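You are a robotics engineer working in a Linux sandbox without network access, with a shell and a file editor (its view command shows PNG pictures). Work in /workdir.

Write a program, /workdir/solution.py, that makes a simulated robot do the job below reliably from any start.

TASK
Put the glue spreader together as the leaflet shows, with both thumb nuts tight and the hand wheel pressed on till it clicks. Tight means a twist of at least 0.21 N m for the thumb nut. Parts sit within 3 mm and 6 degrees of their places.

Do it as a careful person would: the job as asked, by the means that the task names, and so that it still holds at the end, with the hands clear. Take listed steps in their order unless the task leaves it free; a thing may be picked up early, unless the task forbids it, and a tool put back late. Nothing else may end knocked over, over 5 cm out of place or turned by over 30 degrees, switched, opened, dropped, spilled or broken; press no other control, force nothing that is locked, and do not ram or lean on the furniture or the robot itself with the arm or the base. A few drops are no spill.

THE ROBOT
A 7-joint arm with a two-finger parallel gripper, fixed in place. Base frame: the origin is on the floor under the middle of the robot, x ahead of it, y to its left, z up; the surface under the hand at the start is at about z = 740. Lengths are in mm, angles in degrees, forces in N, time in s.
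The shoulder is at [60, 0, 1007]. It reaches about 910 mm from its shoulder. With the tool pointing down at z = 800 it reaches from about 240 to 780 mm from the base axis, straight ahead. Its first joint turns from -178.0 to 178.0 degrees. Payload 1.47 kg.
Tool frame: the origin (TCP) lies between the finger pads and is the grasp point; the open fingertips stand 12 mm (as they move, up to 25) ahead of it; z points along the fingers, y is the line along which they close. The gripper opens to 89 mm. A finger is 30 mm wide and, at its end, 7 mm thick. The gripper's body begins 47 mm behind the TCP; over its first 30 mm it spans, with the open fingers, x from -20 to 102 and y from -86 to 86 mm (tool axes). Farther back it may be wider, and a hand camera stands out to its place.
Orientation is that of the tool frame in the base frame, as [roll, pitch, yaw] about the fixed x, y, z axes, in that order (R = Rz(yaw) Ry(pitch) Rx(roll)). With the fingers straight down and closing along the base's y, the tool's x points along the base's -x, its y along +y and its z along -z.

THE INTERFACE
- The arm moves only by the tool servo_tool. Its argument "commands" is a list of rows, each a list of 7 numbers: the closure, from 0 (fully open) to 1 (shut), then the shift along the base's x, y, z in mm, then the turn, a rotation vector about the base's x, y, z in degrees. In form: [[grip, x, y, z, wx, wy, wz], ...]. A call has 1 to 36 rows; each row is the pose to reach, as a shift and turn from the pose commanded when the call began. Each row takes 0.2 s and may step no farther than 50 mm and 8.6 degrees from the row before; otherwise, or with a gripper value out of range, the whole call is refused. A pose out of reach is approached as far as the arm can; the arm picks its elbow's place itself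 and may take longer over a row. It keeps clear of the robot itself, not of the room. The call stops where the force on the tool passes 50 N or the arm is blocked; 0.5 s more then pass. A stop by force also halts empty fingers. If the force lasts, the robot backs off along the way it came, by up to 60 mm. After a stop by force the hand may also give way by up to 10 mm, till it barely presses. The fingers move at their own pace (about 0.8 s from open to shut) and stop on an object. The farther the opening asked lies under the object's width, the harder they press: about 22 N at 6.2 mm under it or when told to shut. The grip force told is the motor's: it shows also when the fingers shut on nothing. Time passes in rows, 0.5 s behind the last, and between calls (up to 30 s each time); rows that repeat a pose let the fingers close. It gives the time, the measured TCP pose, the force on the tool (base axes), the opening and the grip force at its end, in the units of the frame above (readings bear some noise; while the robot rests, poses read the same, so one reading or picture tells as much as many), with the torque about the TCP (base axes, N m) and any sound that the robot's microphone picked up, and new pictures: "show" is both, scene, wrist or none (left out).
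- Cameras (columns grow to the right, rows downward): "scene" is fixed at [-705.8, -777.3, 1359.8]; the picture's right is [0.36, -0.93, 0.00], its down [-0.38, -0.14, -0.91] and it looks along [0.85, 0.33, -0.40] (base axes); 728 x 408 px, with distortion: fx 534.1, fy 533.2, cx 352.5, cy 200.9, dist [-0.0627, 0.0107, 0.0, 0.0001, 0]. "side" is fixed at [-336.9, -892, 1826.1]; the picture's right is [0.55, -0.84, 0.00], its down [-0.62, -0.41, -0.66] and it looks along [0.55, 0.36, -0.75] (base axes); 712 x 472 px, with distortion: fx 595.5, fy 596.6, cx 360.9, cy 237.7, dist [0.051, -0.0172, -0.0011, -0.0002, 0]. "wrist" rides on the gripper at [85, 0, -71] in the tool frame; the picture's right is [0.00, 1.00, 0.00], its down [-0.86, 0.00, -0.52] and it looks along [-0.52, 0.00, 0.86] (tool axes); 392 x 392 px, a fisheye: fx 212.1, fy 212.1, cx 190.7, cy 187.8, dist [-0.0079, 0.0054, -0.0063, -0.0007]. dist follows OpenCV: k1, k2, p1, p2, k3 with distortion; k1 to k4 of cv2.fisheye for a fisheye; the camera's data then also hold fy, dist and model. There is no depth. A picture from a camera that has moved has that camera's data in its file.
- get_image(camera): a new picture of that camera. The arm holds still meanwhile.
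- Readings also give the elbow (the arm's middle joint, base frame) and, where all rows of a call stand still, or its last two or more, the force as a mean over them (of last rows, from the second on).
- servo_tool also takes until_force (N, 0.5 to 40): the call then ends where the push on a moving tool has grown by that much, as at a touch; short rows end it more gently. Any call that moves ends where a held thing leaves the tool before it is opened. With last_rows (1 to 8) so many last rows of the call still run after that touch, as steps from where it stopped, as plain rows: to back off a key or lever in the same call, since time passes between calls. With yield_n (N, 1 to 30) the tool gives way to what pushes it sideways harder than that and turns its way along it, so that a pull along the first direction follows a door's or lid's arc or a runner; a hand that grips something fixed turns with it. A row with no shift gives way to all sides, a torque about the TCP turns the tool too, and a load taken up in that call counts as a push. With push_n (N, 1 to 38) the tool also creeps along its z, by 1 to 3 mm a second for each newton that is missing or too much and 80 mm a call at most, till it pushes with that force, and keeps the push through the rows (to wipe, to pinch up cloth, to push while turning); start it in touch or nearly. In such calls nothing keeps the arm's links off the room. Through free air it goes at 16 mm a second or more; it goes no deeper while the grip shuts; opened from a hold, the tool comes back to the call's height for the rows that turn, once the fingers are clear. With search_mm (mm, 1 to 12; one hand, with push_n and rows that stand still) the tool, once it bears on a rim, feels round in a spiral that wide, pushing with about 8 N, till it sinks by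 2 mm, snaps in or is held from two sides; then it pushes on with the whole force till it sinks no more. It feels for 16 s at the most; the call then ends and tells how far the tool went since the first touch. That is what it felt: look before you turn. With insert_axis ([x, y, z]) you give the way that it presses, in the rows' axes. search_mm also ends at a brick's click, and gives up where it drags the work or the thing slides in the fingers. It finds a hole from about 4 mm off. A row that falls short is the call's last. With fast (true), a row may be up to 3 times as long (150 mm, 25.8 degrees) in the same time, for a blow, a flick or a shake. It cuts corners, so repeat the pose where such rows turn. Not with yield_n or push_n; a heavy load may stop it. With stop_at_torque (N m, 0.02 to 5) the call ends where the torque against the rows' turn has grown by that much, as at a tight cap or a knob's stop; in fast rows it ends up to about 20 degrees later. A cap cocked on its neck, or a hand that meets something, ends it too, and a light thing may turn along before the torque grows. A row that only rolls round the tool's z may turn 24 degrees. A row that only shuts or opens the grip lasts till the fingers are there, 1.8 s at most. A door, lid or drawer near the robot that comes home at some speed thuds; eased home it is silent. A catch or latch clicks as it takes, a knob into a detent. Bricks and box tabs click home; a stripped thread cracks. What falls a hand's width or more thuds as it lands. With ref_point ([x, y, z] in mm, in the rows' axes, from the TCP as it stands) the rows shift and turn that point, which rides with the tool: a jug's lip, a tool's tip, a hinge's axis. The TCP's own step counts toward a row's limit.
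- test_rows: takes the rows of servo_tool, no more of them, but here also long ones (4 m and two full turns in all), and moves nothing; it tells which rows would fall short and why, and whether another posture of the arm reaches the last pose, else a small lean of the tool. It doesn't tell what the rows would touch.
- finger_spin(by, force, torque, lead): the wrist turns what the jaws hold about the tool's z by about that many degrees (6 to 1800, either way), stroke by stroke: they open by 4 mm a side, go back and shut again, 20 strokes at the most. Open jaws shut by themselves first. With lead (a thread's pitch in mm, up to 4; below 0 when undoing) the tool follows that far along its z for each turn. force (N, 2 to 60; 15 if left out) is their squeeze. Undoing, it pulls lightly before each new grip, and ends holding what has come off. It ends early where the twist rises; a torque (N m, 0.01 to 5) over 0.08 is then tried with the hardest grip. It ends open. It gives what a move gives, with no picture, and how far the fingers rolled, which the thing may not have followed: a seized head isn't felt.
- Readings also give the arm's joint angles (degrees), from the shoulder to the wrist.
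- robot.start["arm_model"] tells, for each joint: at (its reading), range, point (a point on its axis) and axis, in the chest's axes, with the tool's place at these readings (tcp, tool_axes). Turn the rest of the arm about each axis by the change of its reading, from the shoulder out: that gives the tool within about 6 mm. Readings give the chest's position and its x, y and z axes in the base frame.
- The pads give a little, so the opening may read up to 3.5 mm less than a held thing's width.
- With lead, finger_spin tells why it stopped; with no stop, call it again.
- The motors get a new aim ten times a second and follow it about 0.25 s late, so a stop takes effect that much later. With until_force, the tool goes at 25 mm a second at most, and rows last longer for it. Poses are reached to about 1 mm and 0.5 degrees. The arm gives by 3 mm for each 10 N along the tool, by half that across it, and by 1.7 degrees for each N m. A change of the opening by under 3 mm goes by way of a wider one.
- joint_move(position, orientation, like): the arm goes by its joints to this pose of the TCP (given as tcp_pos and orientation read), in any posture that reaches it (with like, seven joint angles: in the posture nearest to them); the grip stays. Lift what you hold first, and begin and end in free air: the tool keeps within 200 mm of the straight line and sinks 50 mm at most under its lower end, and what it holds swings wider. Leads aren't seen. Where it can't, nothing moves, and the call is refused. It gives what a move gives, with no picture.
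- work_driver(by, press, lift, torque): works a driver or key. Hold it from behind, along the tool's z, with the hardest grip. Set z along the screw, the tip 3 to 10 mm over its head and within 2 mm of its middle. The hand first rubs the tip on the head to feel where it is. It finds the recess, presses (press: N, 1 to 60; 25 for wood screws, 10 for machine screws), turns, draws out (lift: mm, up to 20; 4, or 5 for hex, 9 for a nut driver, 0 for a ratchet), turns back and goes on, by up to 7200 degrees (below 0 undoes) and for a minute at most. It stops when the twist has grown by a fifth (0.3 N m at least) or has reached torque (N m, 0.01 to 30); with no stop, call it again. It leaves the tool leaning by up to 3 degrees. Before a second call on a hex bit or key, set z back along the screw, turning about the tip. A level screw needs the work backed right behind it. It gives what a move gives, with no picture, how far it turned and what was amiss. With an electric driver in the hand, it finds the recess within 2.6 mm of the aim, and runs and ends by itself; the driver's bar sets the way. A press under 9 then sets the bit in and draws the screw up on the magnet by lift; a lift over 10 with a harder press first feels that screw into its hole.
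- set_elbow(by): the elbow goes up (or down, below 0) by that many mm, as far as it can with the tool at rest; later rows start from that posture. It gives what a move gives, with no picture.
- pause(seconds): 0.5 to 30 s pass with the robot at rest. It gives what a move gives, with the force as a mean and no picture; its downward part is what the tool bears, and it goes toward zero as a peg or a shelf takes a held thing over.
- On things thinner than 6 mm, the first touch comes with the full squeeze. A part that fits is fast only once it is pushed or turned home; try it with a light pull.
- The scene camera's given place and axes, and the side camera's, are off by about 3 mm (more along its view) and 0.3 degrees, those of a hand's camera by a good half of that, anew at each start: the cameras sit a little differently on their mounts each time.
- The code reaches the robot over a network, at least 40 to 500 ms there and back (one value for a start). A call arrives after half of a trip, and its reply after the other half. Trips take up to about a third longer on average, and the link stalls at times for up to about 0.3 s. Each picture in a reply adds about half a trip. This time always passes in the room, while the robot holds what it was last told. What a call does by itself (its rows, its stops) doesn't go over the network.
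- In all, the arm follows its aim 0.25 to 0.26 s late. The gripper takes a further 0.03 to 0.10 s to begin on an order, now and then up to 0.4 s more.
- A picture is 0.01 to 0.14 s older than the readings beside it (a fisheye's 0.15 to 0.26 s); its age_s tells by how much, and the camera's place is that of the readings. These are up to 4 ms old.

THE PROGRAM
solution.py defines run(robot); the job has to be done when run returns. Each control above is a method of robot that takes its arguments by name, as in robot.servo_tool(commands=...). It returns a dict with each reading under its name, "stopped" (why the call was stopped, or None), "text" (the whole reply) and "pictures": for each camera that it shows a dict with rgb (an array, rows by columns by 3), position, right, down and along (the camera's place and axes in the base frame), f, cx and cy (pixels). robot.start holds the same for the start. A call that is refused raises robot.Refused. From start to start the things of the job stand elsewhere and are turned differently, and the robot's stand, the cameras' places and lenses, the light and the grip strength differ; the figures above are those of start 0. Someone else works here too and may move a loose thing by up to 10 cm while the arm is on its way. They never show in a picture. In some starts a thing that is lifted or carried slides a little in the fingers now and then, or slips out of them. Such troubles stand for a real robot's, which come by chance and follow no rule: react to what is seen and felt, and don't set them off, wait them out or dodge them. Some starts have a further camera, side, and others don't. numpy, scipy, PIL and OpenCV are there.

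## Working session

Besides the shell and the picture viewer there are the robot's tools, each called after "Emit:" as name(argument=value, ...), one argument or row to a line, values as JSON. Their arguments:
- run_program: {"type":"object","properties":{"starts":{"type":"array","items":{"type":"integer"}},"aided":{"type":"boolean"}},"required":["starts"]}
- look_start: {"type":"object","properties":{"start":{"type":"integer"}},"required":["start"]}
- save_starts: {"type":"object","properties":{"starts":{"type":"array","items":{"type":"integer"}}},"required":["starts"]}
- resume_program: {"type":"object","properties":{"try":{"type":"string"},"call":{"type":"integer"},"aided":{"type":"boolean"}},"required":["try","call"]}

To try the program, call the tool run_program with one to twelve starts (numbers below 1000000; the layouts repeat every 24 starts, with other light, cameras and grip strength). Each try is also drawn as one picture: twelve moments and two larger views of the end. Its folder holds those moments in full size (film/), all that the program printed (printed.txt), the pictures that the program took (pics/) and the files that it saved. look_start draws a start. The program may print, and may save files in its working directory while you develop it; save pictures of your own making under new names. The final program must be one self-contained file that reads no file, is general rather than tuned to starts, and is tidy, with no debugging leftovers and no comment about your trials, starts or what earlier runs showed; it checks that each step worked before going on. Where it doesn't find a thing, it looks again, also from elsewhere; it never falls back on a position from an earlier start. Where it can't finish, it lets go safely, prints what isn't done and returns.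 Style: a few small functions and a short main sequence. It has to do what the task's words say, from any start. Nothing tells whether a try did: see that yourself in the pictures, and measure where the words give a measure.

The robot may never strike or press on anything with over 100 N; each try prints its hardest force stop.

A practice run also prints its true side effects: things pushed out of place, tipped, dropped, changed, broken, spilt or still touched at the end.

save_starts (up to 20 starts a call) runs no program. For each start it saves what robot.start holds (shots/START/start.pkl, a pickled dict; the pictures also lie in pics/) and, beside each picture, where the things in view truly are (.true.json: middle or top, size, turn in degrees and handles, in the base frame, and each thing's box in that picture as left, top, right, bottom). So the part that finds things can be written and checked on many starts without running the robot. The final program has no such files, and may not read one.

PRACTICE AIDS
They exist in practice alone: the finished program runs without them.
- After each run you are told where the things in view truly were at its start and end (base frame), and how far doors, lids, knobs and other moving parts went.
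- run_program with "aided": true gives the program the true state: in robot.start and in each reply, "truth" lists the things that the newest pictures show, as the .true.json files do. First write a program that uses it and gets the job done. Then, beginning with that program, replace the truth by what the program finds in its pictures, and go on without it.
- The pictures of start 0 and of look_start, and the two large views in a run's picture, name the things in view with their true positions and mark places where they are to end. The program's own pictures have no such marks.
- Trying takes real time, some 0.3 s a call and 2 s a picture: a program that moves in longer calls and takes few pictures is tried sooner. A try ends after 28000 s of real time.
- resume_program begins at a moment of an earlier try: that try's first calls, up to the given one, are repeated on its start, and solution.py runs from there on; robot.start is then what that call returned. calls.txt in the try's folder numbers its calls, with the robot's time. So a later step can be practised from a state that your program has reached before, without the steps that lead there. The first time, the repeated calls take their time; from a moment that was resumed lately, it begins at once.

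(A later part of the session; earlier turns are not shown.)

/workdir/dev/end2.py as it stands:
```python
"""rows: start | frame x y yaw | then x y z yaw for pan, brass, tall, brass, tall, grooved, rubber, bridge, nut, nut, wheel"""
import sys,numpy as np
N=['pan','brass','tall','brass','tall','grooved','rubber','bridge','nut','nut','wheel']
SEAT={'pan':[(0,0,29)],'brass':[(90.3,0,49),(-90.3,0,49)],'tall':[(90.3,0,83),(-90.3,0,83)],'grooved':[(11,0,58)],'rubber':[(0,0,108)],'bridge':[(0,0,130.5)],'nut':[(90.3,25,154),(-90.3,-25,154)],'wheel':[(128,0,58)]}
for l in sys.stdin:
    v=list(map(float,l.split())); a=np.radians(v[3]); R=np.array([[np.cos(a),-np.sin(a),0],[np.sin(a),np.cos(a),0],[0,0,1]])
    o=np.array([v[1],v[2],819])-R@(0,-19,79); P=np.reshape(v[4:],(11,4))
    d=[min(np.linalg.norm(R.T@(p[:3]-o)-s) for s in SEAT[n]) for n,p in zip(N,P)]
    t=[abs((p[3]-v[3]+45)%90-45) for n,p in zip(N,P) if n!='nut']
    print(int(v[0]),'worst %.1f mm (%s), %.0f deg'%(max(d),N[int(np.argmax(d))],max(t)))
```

View /workdir/runs/043_start2402/film.png

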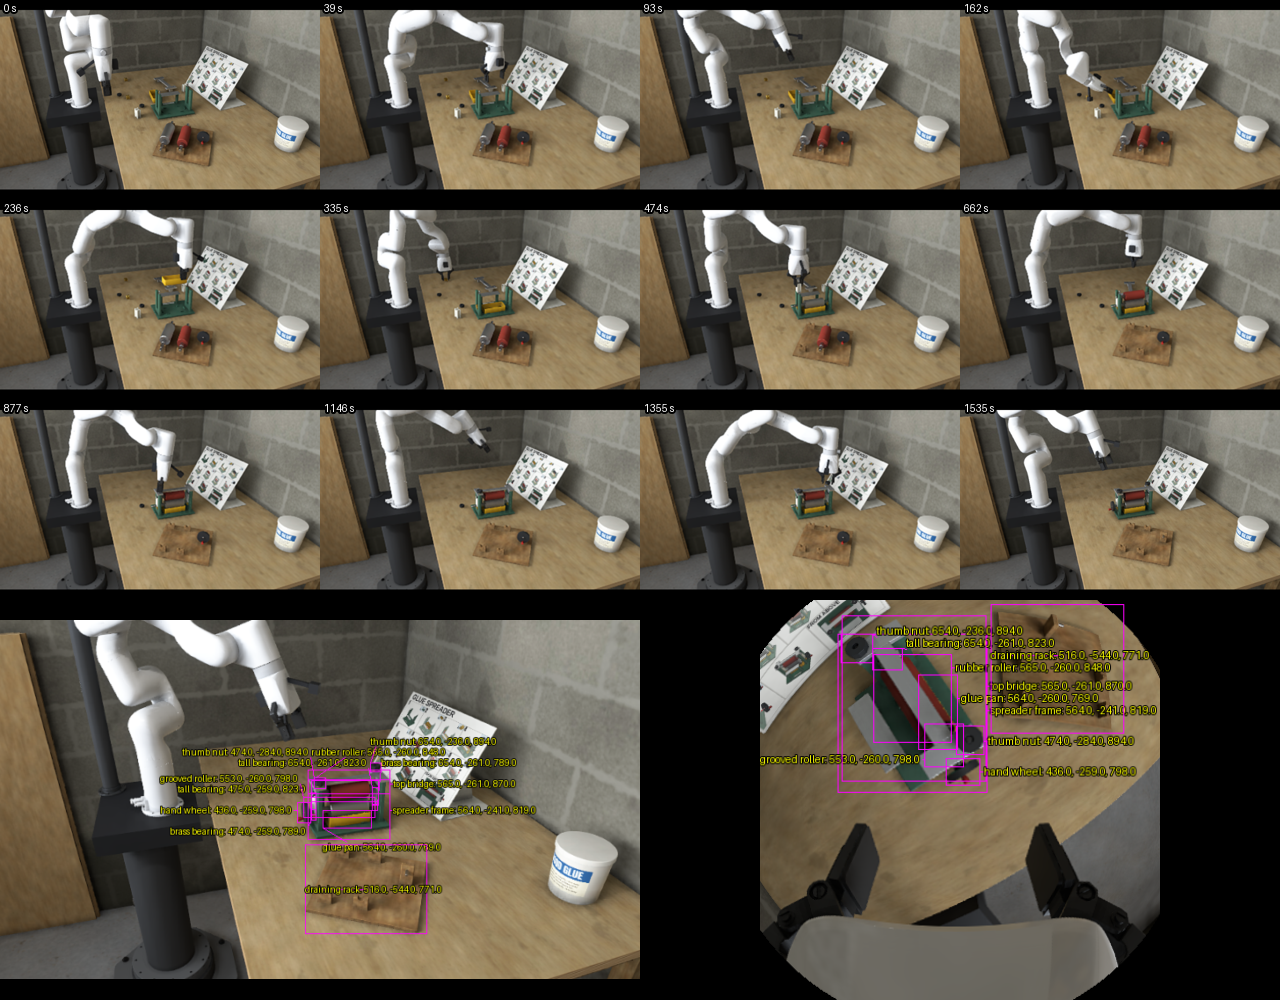

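Emit:
run_program(
  starts=[24001,36004,48005,60006,72007,84008,96009,108010,120011,132016,144020,156022],
)

```text
start 24001: the program ran to its end; ended at 1168 s after 384 calls; force stops 0; side effects: none; picture: runs/044_start24001/film.png
truly, at the start (base frame, mm): spreader frame middle [576.0, 243.0, 819.0], turned 30.0 degrees; glue pan middle [271.0, 388.0, 756.0], turned 106.0 degrees; brass bearing middle [352.0, 279.0, 749.0], turned -76.0 degrees; tall bearing middle [316.0, 605.0, 765.0], turned 156.0 degrees; brass bearing middle [466.0, 346.0, 749.0], turned -160.0 degrees; tall bearing middle [369.0, 449.0, 765.0], turned -85.0 degrees; grooved roller middle [725.0, -43.0, 779.0], turned -136.0 degrees; rubber roller middle [774.0, 22.0, 779.0], turned -136.0 degrees; top bridge middle [617.0, 580.0, 755.0], turned -158.0 degrees; thumb nut middle [428.0, 528.0, 748.0], turned -152.0 degrees; thumb nut middle [390.0, 700.0, 748.0], turned 51.0 degrees; hand wheel middle [833.0, 81.0, 787.0], turned 152.0 degrees
truly, at the end (base frame, mm): spreader frame middle [525.0, 212.0, 819.0], turned 30.0 degrees; glue pan middle [517.0, 229.0, 769.0], turned -150.0 degrees; brass bearing middle [594.0, 273.0, 789.0], turned -150.0 degrees; tall bearing middle [438.0, 184.0, 823.0], turned 30.0 degrees; brass bearing middle [438.0, 184.0, 789.0], turned -150.0 degrees; tall bearing middle [595.0, 273.0, 823.0], turned -150.0 degrees; grooved roller middle [526.0, 233.0, 798.0], turned -60.0 degrees; rubber roller middle [517.0, 229.0, 848.0], turned -60.0 degrees; top bridge middle [517.0, 228.0, 870.0], turned -150.0 degrees; thumb nut middle [582.0, 295.0, 894.0], turned 144.0 degrees; thumb nut middle [450.0, 163.0, 894.0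], turned -75.0 degrees; hand wheel middle [627.0, 291.0, 798.0], turned -60.0 degrees
Setback: the thumb nut is not where it was.
The glue spreader is put together.

start 36004: the program ran to its end; ended at 1317 s after 418 calls; force stops 0; side effects: none; picture: runs/044_start36004/film.png
truly, at the start (base frame, mm): spreader frame middle [403.0, 42.0, 819.0], turned -178.0 degrees; glue pan middle [391.0, 420.0, 756.0], turned -91.0 degrees; brass bearing middle [401.0, 214.0, 749.0], turned 92.0 degrees; tall bearing middle [634.0, 142.0, 765.0], turned -130.0 degrees; brass bearing middle [611.0, 343.0, 749.0], turned 81.0 degrees; tall bearing middle [645.0, 219.0, 765.0], turned 124.0 degrees; grooved roller middle [415.0, -297.0, 779.0], turned -147.0 degrees; rubber roller middle [475.0, -243.0, 779.0], turned -147.0 degrees; top bridge middle [774.0, 303.0, 755.0], turned -97.0 degrees; thumb nut middle [609.0, 412.0, 748.0], turned -26.0 degrees; thumb nut middle [533.0, 405.0, 748.0], turned 56.0 degrees; hand wheel middle [545.0, -196.0, 787.0], turned 141.0 degrees
truly, at the end (base frame, mm): spreader frame middle [522.0, 48.0, 819.0], turned -178.0 degrees; glue pan middle [523.0, 28.0, 769.0], turned -178.0 degrees; brass bearing middle [432.0, 25.0, 789.0], turned -178.0 degrees; tall bearing middle [432.0, 25.0, 823.0], turned 2.0 degrees; brass bearing middle [613.0, 32.0, 789.0], turned 2.0 degrees; tall bearing middle [613.0, 32.0, 823.0], turned -178.0 degrees; grooved roller middle [511.0, 29.0, 798.0], turned 92.0 degrees; rubber roller middle [523.0, 29.0, 848.0], turned -88.0 degrees; top bridge middle [523.0, 28.0, 870.0], turned 2.0 degrees; thumb nut middle [611.0, 57.0, 894.0], turned -60.0 degrees; thumb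 nut middle [433.0, 0.0, 894.0], turned -18.0 degrees; hand wheel middle [395.0, 24.0, 798.0], turned -88.0 degrees; draining rack middle [478.0, -241.0, 771.0], turned -57.0 degrees
Setback: the tall bearing slipped out of the fingers.
The glue spreader is put together.

start 48005: the program ran to its end; ended at 1488 s after 458 calls; force stops 0; side effects: none; picture: runs/044_start48005/film.png
truly, at the start (base frame, mm): spreader frame middle [437.0, 89.0, 819.0], turned 101.0 degrees; glue pan middle [698.0, 72.0, 756.0], turned 134.0 degrees; brass bearing middle [514.0, 413.0, 749.0], turned 25.0 degrees; tall bearing middle [610.0, 271.0, 765.0], turned -109.0 degrees; brass bearing middle [456.0, 413.0, 749.0], turned -43.0 degrees; tall bearing middle [475.0, 336.0, 765.0], turned -176.0 degrees; grooved roller middle [524.0, -209.0, 779.0], turned 167.0 degrees; rubber roller middle [604.0, -215.0, 779.0], turned 167.0 degrees; top bridge middle [747.0, 436.0, 755.0], turned 29.0 degrees; thumb nut middle [589.0, 547.0, 748.0], turned 153.0 degrees; thumb nut middle [418.0, 529.0, 748.0], turned 18.0 degrees; hand wheel middle [686.0, -233.0, 787.0], turned 94.0 degrees
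truly, at the end (base frame, mm): spreader frame middle [437.0, 89.0, 819.0], turned 101.0 degrees; glue pan middle [418.0, 84.0, 769.0], turned 101.0 degrees; brass bearing middle [436.0, -4.0, 789.0], turned -79.0 degrees; tall bearing middle [436.0, -4.0, 823.0], turned 101.0 degrees; brass bearing middle [401.0, 174.0, 789.0], turned -79.0 degrees; tall bearing middle [401.0, 174.0, 823.0], turned 101.0 degrees; grooved roller middle [416.0, 95.0, 798.0], turned 11.0 degrees; rubber roller middle [418.0, 86.0, 848.0], turned 11.0 degrees; top bridge middle [419.0, 85.0, 870.0], turned 101.0 degrees; thumb nut middle [460.0, 1.0, 894.0], turned 26.0 degrees; thumb nut middle [376.0, 168.0, 894.0], turned -72.0 degrees; hand wheel middle [394.0, 210.0, 798.0], turned -169.0 degrees
Setback: the tall bearing slipped out of the fingers.
Setback: the tall bearing slipped out of the fingers.
The glue spreader is put together.

start 60006: the program ran to its end; ended at 956 s after 289 calls; force stops 0; side effects: none; picture: runs/044_start60006/film.png
truly, at the start (base frame, mm): spreader frame middle [548.0, 109.0, 819.0], turned 2.0 degrees; glue pan middle [323.0, 290.0, 756.0], turned -48.0 degrees; brass bearing middle [375.0, 514.0, 749.0], turned 98.0 degrees; tall bearing middle [808.0, 300.0, 765.0], turned 94.0 degrees; brass bearing middle [505.0, 295.0, 749.0], turned -52.0 degrees; tall bearing middle [440.0, 509.0, 765.0], turned -52.0 degrees; grooved roller middle [587.0, -214.0, 779.0], turned -147.0 degrees; rubber roller middle [647.0, -161.0, 779.0], turned -147.0 degrees; top bridge middle [568.0, 407.0, 755.0], turned -173.0 degrees; thumb nut middle [407.0, 577.0, 748.0], turned 109.0 degrees; thumb nut middle [645.0, 558.0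, 748.0], turned 125.0 degrees; hand wheel middle [718.0, -115.0, 787.0], turned 140.0 degrees; draining rack middle [651.0, -159.0, 771.0], turned -57.0 degrees
truly, at the end (base frame, mm): spreader frame middle [548.0, 109.0, 819.0], turned 2.0 degrees; glue pan middle [546.0, 128.0, 769.0], turned 2.0 degrees; brass bearing middle [457.0, 125.0, 789.0], turned -179.0 degrees; tall bearing middle [457.0, 125.0, 823.0], turned 1.0 degrees; brass bearing middle [637.0, 130.0, 789.0], turned -178.0 degrees; tall bearing middle [637.0, 130.0, 823.0], turned 2.0 degrees; grooved roller middle [558.0, 128.0, 798.0], turned -89.0 degrees; rubber roller middle [548.0, 128.0, 848.0], turned -88.0 degrees; top bridge middle [548.0, 128.0, 870.0], turned -179.0 degrees; thumb nut middle [636.0, 155.0, 894.0], turned 13.0 degrees; thumb nut middle [458.0, 100.0, 894.0], turned 14.0 degrees; hand wheel middle [675.0, 130.0, 798.0], turned 91.0 degrees; draining rack middle [651.0, -159.0, 771.0], turned -57.0 degrees
The glue spreader is put together.

start 72007: the program ran to its end; ended at 1371 s after 524 calls; force stops 0; side effects: none; picture: runs/044_start72007/film.png
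truly, at the start (base frame, mm): spreader frame middle [394.0, 114.0, 819.0], turned -16.0 degrees; glue pan middle [651.0, 152.0, 756.0], turned -168.0 degrees; brass bearing middle [559.0, 566.0, 749.0], turned -164.0 degrees; tall bearing middle [391.0, 256.0, 765.0], turned 116.0 degrees; brass bearing middle [709.0, 538.0, 749.0], turned -118.0 degrees; tall bearing middle [381.0, 350.0, 765.0], turned 13.0 degrees; grooved roller middle [506.0, -210.0, 779.0], turned 154.0 degrees; rubber roller middle [584.0, -233.0, 779.0], turned 154.0 degrees; top bridge middle [760.0, 403.0, 755.0], turned 177.0 degrees; thumb nut middle [458.0, 258.0, 748.0], turned 111.0 degrees; thumb nut middle [497.0, 411.0, 748.0], turned -63.0 degrees; hand wheel middle [660.0, -269.0, 787.0], turned 82.0 degrees
truly, at the end (base frame, mm): spreader frame middle [411.0, 109.0, 819.0], turned -16.0 degrees; glue pan middle [417.0, 127.0, 769.0], turned -16.0 degrees; brass bearing middle [503.0, 103.0, 789.0], turned 165.0 degrees; tall bearing middle [503.0, 103.0, 823.0], turned 164.0 degrees; brass bearing middle [329.0, 151.0, 789.0], turned 164.0 degrees; tall bearing middle [329.0, 152.0, 823.0], turned -16.0 degrees; grooved roller middle [427.0, 124.0, 798.0], turned -106.0 degrees; rubber roller middle [417.0, 127.0, 848.0], turned 74.0 degrees; top bridge middle [416.0, 127.0, 870.0], turned 164.0 degrees; thumb nut middle [510.0, 127.0, 894.0], turned 25.0 degrees; thumb nut middle [323.0, 127.0, 894.0], turned -118.0 degrees; hand wheel middle [539.0, 92.0, 798.0], turned 74.0 degrees; draining rack middle [587.0, -235.0, 771.0], turned -115.0 degrees
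Setback: the pan does not go in.
The glue spreader is put together.

start 84008: the program ran to its end; ended at 1160 s after 365 calls; force stops 0; side effects: none; picture: runs/044_start84008/film.png
truly, at the start (base frame, mm): spreader frame middle [680.0, 36.0, 819.0], turned -5.0 degrees; glue pan middle [710.0, 198.0, 756.0], turned -173.0 degrees; brass bearing middle [253.0, 234.0, 749.0], turned -69.0 degrees; tall bearing middle [326.0, 350.0, 765.0], turned 37.0 degrees; brass bearing middle [517.0, 454.0, 749.0], turned -132.0 degrees; tall bearing middle [524.0, 173.0, 765.0], turned 45.0 degrees; grooved roller middle [450.0, -263.0, 779.0], turned -173.0 degrees; rubber roller middle [528.0, -242.0, 779.0], turned -173.0 degrees; top bridge middle [620.0, 392.0, 755.0], turned -83.0 degrees; thumb nut middle [608.0, 235.0, 748.0], turned 139.0 degrees; thumb nut middle [414.0, 419.0, 748.0], turned 104.0 degrees; hand wheel middle [612.0, -231.0, 787.0], turned 114.0 degrees; draining rack middle [532.0, -241.0, 771.0], turned -83.0 degrees
truly, at the end (base frame, mm): spreader frame middle [580.0, 43.0, 819.0], turned -6.0 degrees; glue pan middle [582.0, 62.0, 769.0], turned -6.0 degrees; brass bearing middle [671.0, 52.0, 789.0], turned 174.0 degrees; tall bearing middle [672.0, 52.0, 823.0], turned -6.0 degrees; brass bearing middle [492.0, 71.0, 789.0], turned -6.0 degrees; tall bearing middle [492.0, 71.0, 823.0], turned 174.0 degrees; grooved roller middle [593.0, 60.0, 798.0], turned -96.0 degrees; rubber roller middle [583.0, 61.0, 848.0], turned -96.0 degrees; top bridge middle [583.0, 61.0, 870.0], turned 174.0 degrees; thumb nut middle [490.0, 46.0, 894.0], turned 114.0 degrees; thumb nut middle [674.0, 77.0, 894.0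], turned 45.0 degrees; hand wheel middle [709.0, 48.0, 798.0], turned 84.0 degrees; draining rack middle [532.0, -241.0, 771.0], turned -83.0 degrees
Setback: the brass bearing slipped out of the fingers.
The glue spreader is put together.

start 96009: the program ran to its end; ended at 930 s after 285 calls; force stops 0; side effects: none; picture: runs/044_start96009/film.png
truly, at the start (base frame, mm): spreader frame middle [544.0, -18.0, 819.0], turned -92.0 degrees; glue pan middle [729.0, -92.0, 756.0], turned 152.0 degrees; brass bearing middle [288.0, 103.0, 749.0], turned -48.0 degrees; tall bearing middle [337.0, 312.0, 765.0], turned -49.0 degrees; brass bearing middle [653.0, 168.0, 749.0], turned -83.0 degrees; tall bearing middle [366.0, 109.0, 765.0], turned 61.0 degrees; grooved roller middle [365.0, -352.0, 779.0], turned -158.0 degrees; rubber roller middle [434.0, -310.0, 779.0], turned -158.0 degrees; top bridge middle [677.0, 382.0, 755.0], turned 156.0 degrees; thumb nut middle [716.0, 207.0, 748.0], turned -113.0 degrees; thumb nut middle [407.0, 172.0, 748.0], turned -144.0 degrees; hand wheel middle [512.0, -278.0, 787.0], turned 130.0 degrees
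truly, at the end (base frame, mm): spreader frame middle [544.0, -18.0, 819.0], turned -92.0 degrees; glue pan middle [564.0, -18.0, 769.0], turned -92.0 degrees; brass bearing middle [560.0, -109.0, 789.0], turned -92.0 degrees; tall bearing middle [567.0, 72.0, 823.0], turned -92.0 degrees; brass bearing middle [566.0, 72.0, 789.0], turned -92.0 degrees; tall bearing middle [560.0, -108.0, 823.0], turned 88.0 degrees; grooved roller middle [563.0, -29.0, 798.0], turned 178.0 degrees; rubber roller middle [563.0, -19.0, 848.0], turned 178.0 degrees; top bridge middle [563.0, -19.0, 870.0], turned 88.0 degrees; thumb nut middle [541.0, 72.0, 894.0], turned -151.0 degrees; thumb nut middle [584.0, -109.0, 894.0], turned 175.0 degrees; hand wheel middle [558.0, -146.0, 798.0], turned -2.0 degrees; draining rack middle [438.0, -309.0, 771.0], turned -68.0 degrees
The glue spreader is put together.

start 108010: the program ran to its end; ended at 1177 s after 338 calls; force stops 0; side effects: none; picture: runs/044_start108010/film.png
truly, at the start (base frame, mm): spreader frame middle [430.0, 133.0, 819.0], turned -116.0 degrees; glue pan middle [782.0, 18.0, 756.0], turned 71.0 degrees; brass bearing middle [544.0, 355.0, 749.0], turned 127.0 degrees; tall bearing middle [443.0, 355.0, 765.0], turned -110.0 degrees; brass bearing middle [764.0, 283.0, 749.0], turned 139.0 degrees; tall bearing middle [613.0, -12.0, 765.0], turned -11.0 degrees; grooved roller middle [438.0, -223.0, 779.0], turned -171.0 degrees; rubber roller middle [515.0, -198.0, 779.0], turned -171.0 degrees; top bridge middle [765.0, 411.0, 755.0], turned -162.0 degrees; thumb nut middle [679.0, 156.0, 748.0], turned 170.0 degrees; thumb nut middle [641.0, 248.0, 748.0], turned -129.0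 degrees; hand wheel middle [598.0, -184.0, 787.0], turned 117.0 degrees
truly, at the end (base frame, mm): spreader frame middle [430.0, 133.0, 819.0], turned -116.0 degrees; glue pan middle [447.0, 125.0, 769.0], turned -116.0 degrees; brass bearing middle [407.0, 44.0, 789.0], turned 64.0 degrees; tall bearing middle [407.0, 44.0, 823.0], turned -116.0 degrees; brass bearing middle [486.0, 206.0, 789.0], turned -116.0 degrees; tall bearing middle [486.0, 206.0, 823.0], turned -116.0 degrees; grooved roller middle [442.0, 115.0, 798.0], turned 154.0 degrees; rubber roller middle [447.0, 125.0, 848.0], turned -26.0 degrees; top bridge middle [446.0, 125.0, 870.0], turned -116.0 degrees; thumb nut middle [463.0, 217.0, 894.0], turned -177.0 degrees; thumb nut middle [430.0, 33.0, 894.0], turned -177.0 degrees; hand wheel middle [391.0, 10.0, 798.0], turned -26.0 degrees; draining rack middle [519.0, -197.0, 771.0], turned -81.0 degrees
Setback: the brass bearing is not where it was.
The glue spreader is put together.

start 120011: the program ran to its end; ended at 1226 s after 358 calls; force stops 0; side effects: none; picture: runs/044_start120011/film.png
truly, at the start (base frame, mm): spreader frame middle [484.0, 79.0, 819.0], turned -106.0 degrees; glue pan middle [863.0, 81.0, 756.0], turned -70.0 degrees; brass bearing middle [434.0, 410.0, 749.0], turned -85.0 degrees; tall bearing middle [387.0, 281.0, 765.0], turned 38.0 degrees; brass bearing middle [623.0, 570.0, 749.0], turned -22.0 degrees; tall bearing middle [566.0, 260.0, 765.0], turned 115.0 degrees; grooved roller middle [580.0, -249.0, 779.0], turned -172.0 degrees; rubber roller middle [657.0, -226.0, 779.0], turned -172.0 degrees; top bridge middle [719.0, 155.0, 755.0], turned 106.0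 degrees; thumb nut middle [621.0, 319.0, 748.0], turned -88.0 degrees; thumb nut middle [589.0, 496.0, 748.0], turned 51.0 degrees; hand wheel middle [740.0, -214.0, 787.0], turned 115.0 degrees
truly, at the end (base frame, mm): spreader frame middle [484.0, 79.0, 819.0], turned -106.0 degrees; glue pan middle [502.0, 73.0, 769.0], turned -106.0 degrees; brass bearing middle [477.0, -13.0, 789.0], turned -106.0 degrees; tall bearing middle [477.0, -13.0, 823.0], turned -106.0 degrees; brass bearing middle [527.0, 161.0, 789.0], turned -106.0 degrees; tall bearing middle [527.0, 161.0, 823.0], turned 74.0 degrees; grooved roller middle [499.0, 63.0, 798.0], turned 164.0 degrees; rubber roller middle [502.0, 75.0, 848.0], turned -16.0 degrees; top bridge middle [502.0, 74.0, 870.0], turned -106.0 degrees; thumb nut middle [501.0, -20.0, 894.0], turned -169.0 degrees; thumb nut middle [502.0, 167.0, 894.0], turned 12.0 degrees; hand wheel middle [467.0, -49.0, 798.0], turned 164.0 degrees; draining rack middle [661.0, -226.0, 771.0], turned -82.0 degrees
Setback: the fingers did not get hold of the pan.
The glue spreader is put together.

start 132016: the program ran to its end; ended at 1375 s after 479 calls; force stops 0; side effects: none; picture: runs/044_start132016/film.png
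truly, at the start (base frame, mm): spreader frame middle [408.0, -496.0, 819.0], turned 132.0 degrees; glue pan middle [305.0, -208.0, 756.0], turned 72.0 degrees; brass bearing middle [669.0, -220.0, 749.0], turned -93.0 degrees; tall bearing middle [757.0, -176.0, 765.0], turned 132.0 degrees; brass bearing middle [299.0, -374.0, 749.0], turned -39.0 degrees; tall bearing middle [543.0, -457.0, 765.0], turned 146.0 degrees; grooved roller middle [133.0, -668.0, 779.0], turned 161.0 degrees; rubber roller middle [213.0, -683.0, 779.0], turned 161.0 degrees; top bridge middle [683.0, -399.0, 755.0], turned 85.0 degrees; thumb nut middle [410.0, -289.0, 748.0], turned 168.0 degrees; thumb nut middle [561.0, -263.0, 748.0], turned -86.0 degrees; hand wheel middle [293.0, -711.0, 787.0], turned 88.0 degrees
truly, at the end (base frame, mm): spreader frame middle [394.0, -479.0, 819.0], turned 132.0 degrees; glue pan middle [380.0, -492.0, 769.0], turned 132.0 degrees; brass bearing middle [440.0, -559.0, 789.0], turned 132.0 degrees; tall bearing middle [441.0, -559.0, 823.0], turned 132.0 degrees; brass bearing middle [320.0, -425.0, 789.0], turned -48.0 degrees; tall bearing middle [320.0, -425.0, 823.0], turned 132.0 degrees; grooved roller middle [372.0, -484.0, 798.0], turned 42.0 degrees; rubber roller middle [380.0, -492.0, 848.0], turned -138.0 degrees; top bridge middle [381.0, -492.0, 870.0], turned 132.0 degrees; thumb nut middle [301.0, -442.0, 894.0], turned 143.0 degrees; thumb nut middle [459.0, -542.0, 894.0], turned -113.0 degrees; hand wheel middle [294.0, -397.0, 798.0], turned 42.0 degrees; draining rack middle [217.0, -685.0, 771.0], turned -109.0 degrees
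Setback: the pan slipped out of the fingers.
Setback: there is no way to take hold of the pan.
Setback: there is no way to take hold of the pan.
The glue spreader is put together.

start 144020: the program ran to its end; ended at 1312 s after 418 calls; force stops 0; side effects: none; picture: runs/044_start144020/film.png
truly, at the start (base frame, mm): spreader frame middle [472.0, 22.0, 819.0], turned 180.0 degrees; glue pan middle [499.0, 367.0, 756.0], turned -56.0 degrees; brass bearing middle [636.0, 316.0, 749.0], turned 72.0 degrees; tall bearing middle [638.0, 379.0, 765.0], turned 168.0 degrees; brass bearing middle [698.0, 435.0, 749.0], turned 97.0 degrees; tall bearing middle [538.0, 206.0, 765.0], turned 46.0 degrees; grooved roller middle [627.0, -231.0, 779.0], turned 148.0 degrees; rubber roller middle [702.0, -263.0, 779.0], turned 148.0 degrees; top bridge middle [663.0, 169.0, 755.0], turned 84.0 degrees; thumb nut middle [392.0, 195.0, 748.0], turned 108.0 degrees; thumb nut middle [409.0, 486.0, 748.0], turned 78.0 degrees; hand wheel middle [774.0, -307.0, 787.0], turned 76.0 degrees
truly, at the end (base frame, mm): spreader frame middle [532.0, 22.0, 819.0], turned -180.0 degrees; glue pan middle [533.0, 2.0, 769.0], turned -180.0 degrees; brass bearing middle [442.0, 3.0, 789.0], turned -180.0 degrees; tall bearing middle [623.0, 3.0, 823.0], turned -180.0 degrees; brass bearing middle [623.0, 3.0, 789.0], turned -180.0 degrees; tall bearing middle [442.0, 3.0, 823.0], turned 180.0 degrees; grooved roller middle [521.0, 3.0, 798.0], turned 90.0 degrees; rubber roller middle [532.0, 3.0, 848.0], turned 90.0 degrees; top bridge middle [532.0, 3.0, 870.0], turned 0.0 degrees; thumb nut middle [442.0, -22.0, 894.0], turned 45.0 degrees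; thumb nut middle [622.0, 28.0, 894.0], turned 17.0 degrees; hand wheel middle [405.0, 3.0, 798.0], turned 90.0 degrees
Setback: the tall bearing slipped out of the fingers.
The glue spreader is put together.

start 156022: the program ran to its end; ended at 999 s after 280 calls; force stops 0; side effects: none; picture: runs/044_start156022/film.png
truly, at the start (base frame, mm): spreader frame middle [612.0, 14.0, 819.0], turned -85.0 degrees; glue pan middle [561.0, 256.0, 756.0], turned -76.0 degrees; brass bearing middle [346.0, 227.0, 749.0], turned -33.0 degrees; tall bearing middle [747.0, 84.0, 765.0], turned -135.0 degrees; brass bearing middle [412.0, 88.0, 749.0], turned -107.0 degrees; tall bearing middle [575.0, 432.0, 765.0], turned -69.0 degrees; grooved roller middle [447.0, -276.0, 779.0], turned 179.0 degrees; rubber roller middle [527.0, -265.0, 779.0], turned 179.0 degrees; top bridge middle [736.0, 336.0, 755.0], turned 118.0 degrees; thumb nut middle [442.0, 297.0, 748.0], turned -13.0 degrees; thumb nut middle [455.0, 240.0, 748.0], turned -168.0 degrees; hand wheel middle [611.0, -265.0, 787.0], turned 107.0 degrees; draining rack middle [531.0, -265.0, 771.0], turned -91.0 degrees
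truly, at the end (base frame, mm): spreader frame middle [612.0, 14.0, 819.0], turned -85.0 degrees; glue pan middle [630.0, 17.0, 769.0], turned -84.0 degrees; brass bearing middle [622.0, 106.0, 789.0], turned -85.0 degrees; tall bearing middle [622.0, 106.0, 823.0], turned -85.0 degrees; brass bearing middle [639.0, -74.0, 789.0], turned -85.0 degrees; tall bearing middle [639.0, -74.0, 823.0], turned -85.0 degrees; grooved roller middle [632.0, 5.0, 798.0], turned -175.0 degrees; rubber roller middle [631.0, 16.0, 848.0], turned -175.0 degrees; top bridge middle [631.0, 17.0, 870.0], turned 95.0 degrees; thumb nut middle [597.0, 103.0, 894.0], turned -81.0 degrees; thumb nut middle [664.0, -71.0, 894.0], turned 133.0 degrees; hand wheel middle [643.0, -111.0, 798.0], turned 5.0 degrees; draining rack middle [532.0, -265.0, 771.0], turned -91.0 degrees
The glue spreader is put together.
```

```bash
cd /workdir && python3 dev/end2.py <<'EOF'
24001 525 212 30 517 229 769 -150 594 273 789 -150 438 184 823 30 438 184 789 -150 595 273 823 -150 526 233 798 -60 517 229 848 -60 517 228 870 -150 582 295 894 144 450 163 894 -75 627 291 798 -60
36004 522 48 -178 523 28 769 -178 432 25 789 -178 432 25 823 2 613 32 789 2 613 32 823 -178 511 29 798 92 523 29 848 -88 523 28 870 2 611 57 894 -60 433 0 894 -18 395 24 798 -88
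48005 437 89 101 418 84 769 101 436 -4 789 -79 436 -4 823 101 401 174 789 -79 401 174 823 101 416 95 798 11 418 86 848 11 419 85 870 101 460 1 894 26 376 168 894 -72 394 210 798 -169
60006 548 109 2 546 128 769 2 457 125 789 -179 457 125 823 1 637 130 789 -178 637 130 823 2 558 128 798 -89 548 128 848 -88 548 128 870 -179 636 155 894 13 458 100 894 14 675 130 798 91
72007 411 109 -16 417 127 769 -16 503 103 789 165 503 103 823 164 329 151 789 164 329 152 823 -16 427 124 798 -106 417 127 848 74 416 127 870 164 510 127 894 25 323 127 894 -118 539 92 798 74
84008 580 43 -6 582 62 769 -6 671 52 789 174 672 52 823 -6 492 71 789 -6 492 71 823 174 593 60 798 -96 583 61 848 -96 583 61 870 174 490 46 894 114 674 77 894 45 709 48 798 84
96009 544 -18 -92 564 -18 769 -92 560 -109 789 -92 567 72 823 -92 566 72 789 -92 560 -108 823 88 563 -29 798 178 563 -19 848 178 563 -19 870 88 541 72 894 -151 584 -109 894 175 558 -146 798 -2
108010 430 133 -116 447 125 769 -116 407 44 789 64 407 44 823 -116 486 206 789 -116 486 206 823 -116 442 115 798 154 447 125 848 -26 446 125 870 -116 463 217 894 -177 430 33 894 -177 391 10 798 -26
120011 484 79 -106 502 73 769 -106 477 -13 789 -106 477 -13 823 -106 527 161 789 -106 527 161 823 74 499 63 798 164 502 75 848 -16 502 74 870 -106 501 -20 894 -169 502 167 894 12 467 -49 798 164
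132016 394 -479 132 380 -492 769 132 440 -559 789 132 441 -559 823 132 320 -425 789 -48 320 -425 823 132 372 -484 798 42 380 -492 848 -138 381 -492 870 132 301 -442 894 143 459 -542 894 -113 294 -397 798 42
144020 532 22 -180 533 2 769 -180 442 3 789 -180 623 3 823 -180 623 3 789 -180 442 3 823 180 521 3 798 90 532 3 848 90 532 3 870 0 442 -22 894 45 622 28 894 17 405 3 798 90
156022 612 14 -85 630 17 769 -84 622 106 789 -85 622 106 823 -85 639 -74 789 -85 639 -74 823 -85 632 5 798 -175 631 16 848 -175 631 17 870 95 597 103 894 -81 664 -71 894 133 643 -111 798 5
EOF
cmp solution.py runs/044_start156022/solution.py && cmp solution.py runs/043_start1200/solution.py && echo "solution.py = the file tried"
cat runs/04[34]_*/printed.txt | sed -E 's/the (pan|brass bearing|tall bearing|bridge|thumb nut|rubber roller)/X/' | sort | uniq -c; echo "tries with a slip: $(grep -l slipped runs/04[34]_*/printed.txt | wc -l); with any setback: $(grep -l Setback runs/04[34]_*/printed.txt | wc -l)"
```

```text
24001 worst 1.6 mm (bridge), 0 deg
36004 worst 1.2 mm (bridge), 0 deg
48005 worst 1.4 mm (pan), 0 deg
60006 worst 2.5 mm (wheel), 1 deg
72007 worst 1.2 mm (brass), 1 deg
84008 worst 1.4 mm (bridge), 0 deg
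96009 worst 1.2 mm (pan), 0 deg
108010 worst 1.2 mm (bridge), 0 deg
120011 worst 1.3 mm (rubber), 0 deg
132016 worst 1.3 mm (bridge), 0 deg
144020 worst 1.4 mm (pan), 0 deg
156022 worst 1.6 mm (pan), 1 deg
solution.py = the file tried
      3 Setback: X does not go in.
      2 Setback: X is not where it was.
     12 Setback: X slipped out of the fingers.
      3 Setback: the fingers did not get hold of X.
      2 Setback: there is no way to take hold of X.
     24 The glue spreader is put together.
tries with a slip: 9; with any setback: 15
```

View /workdir/runs/044_start132016/film.png

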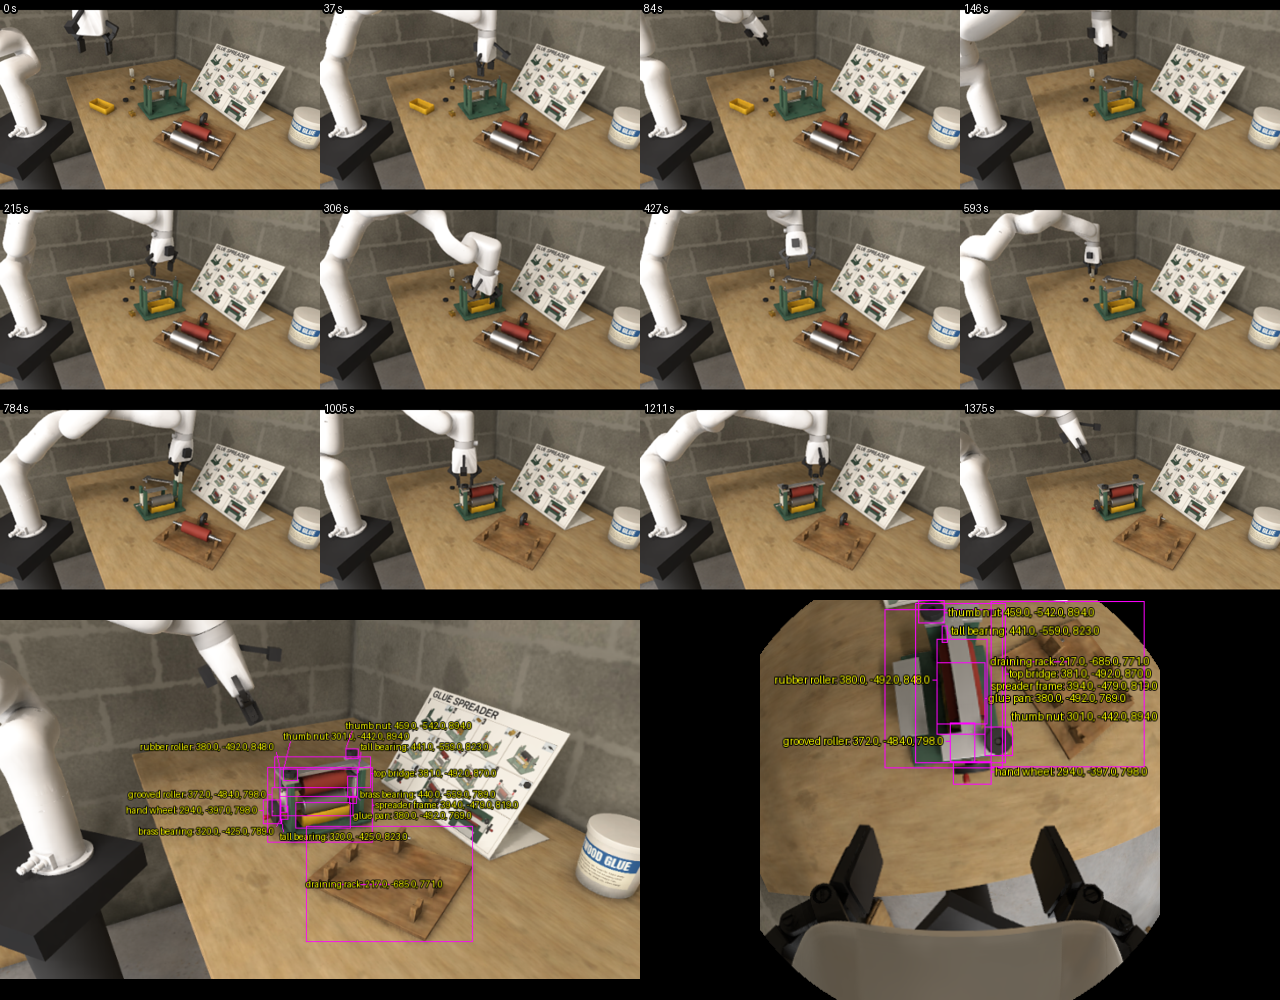

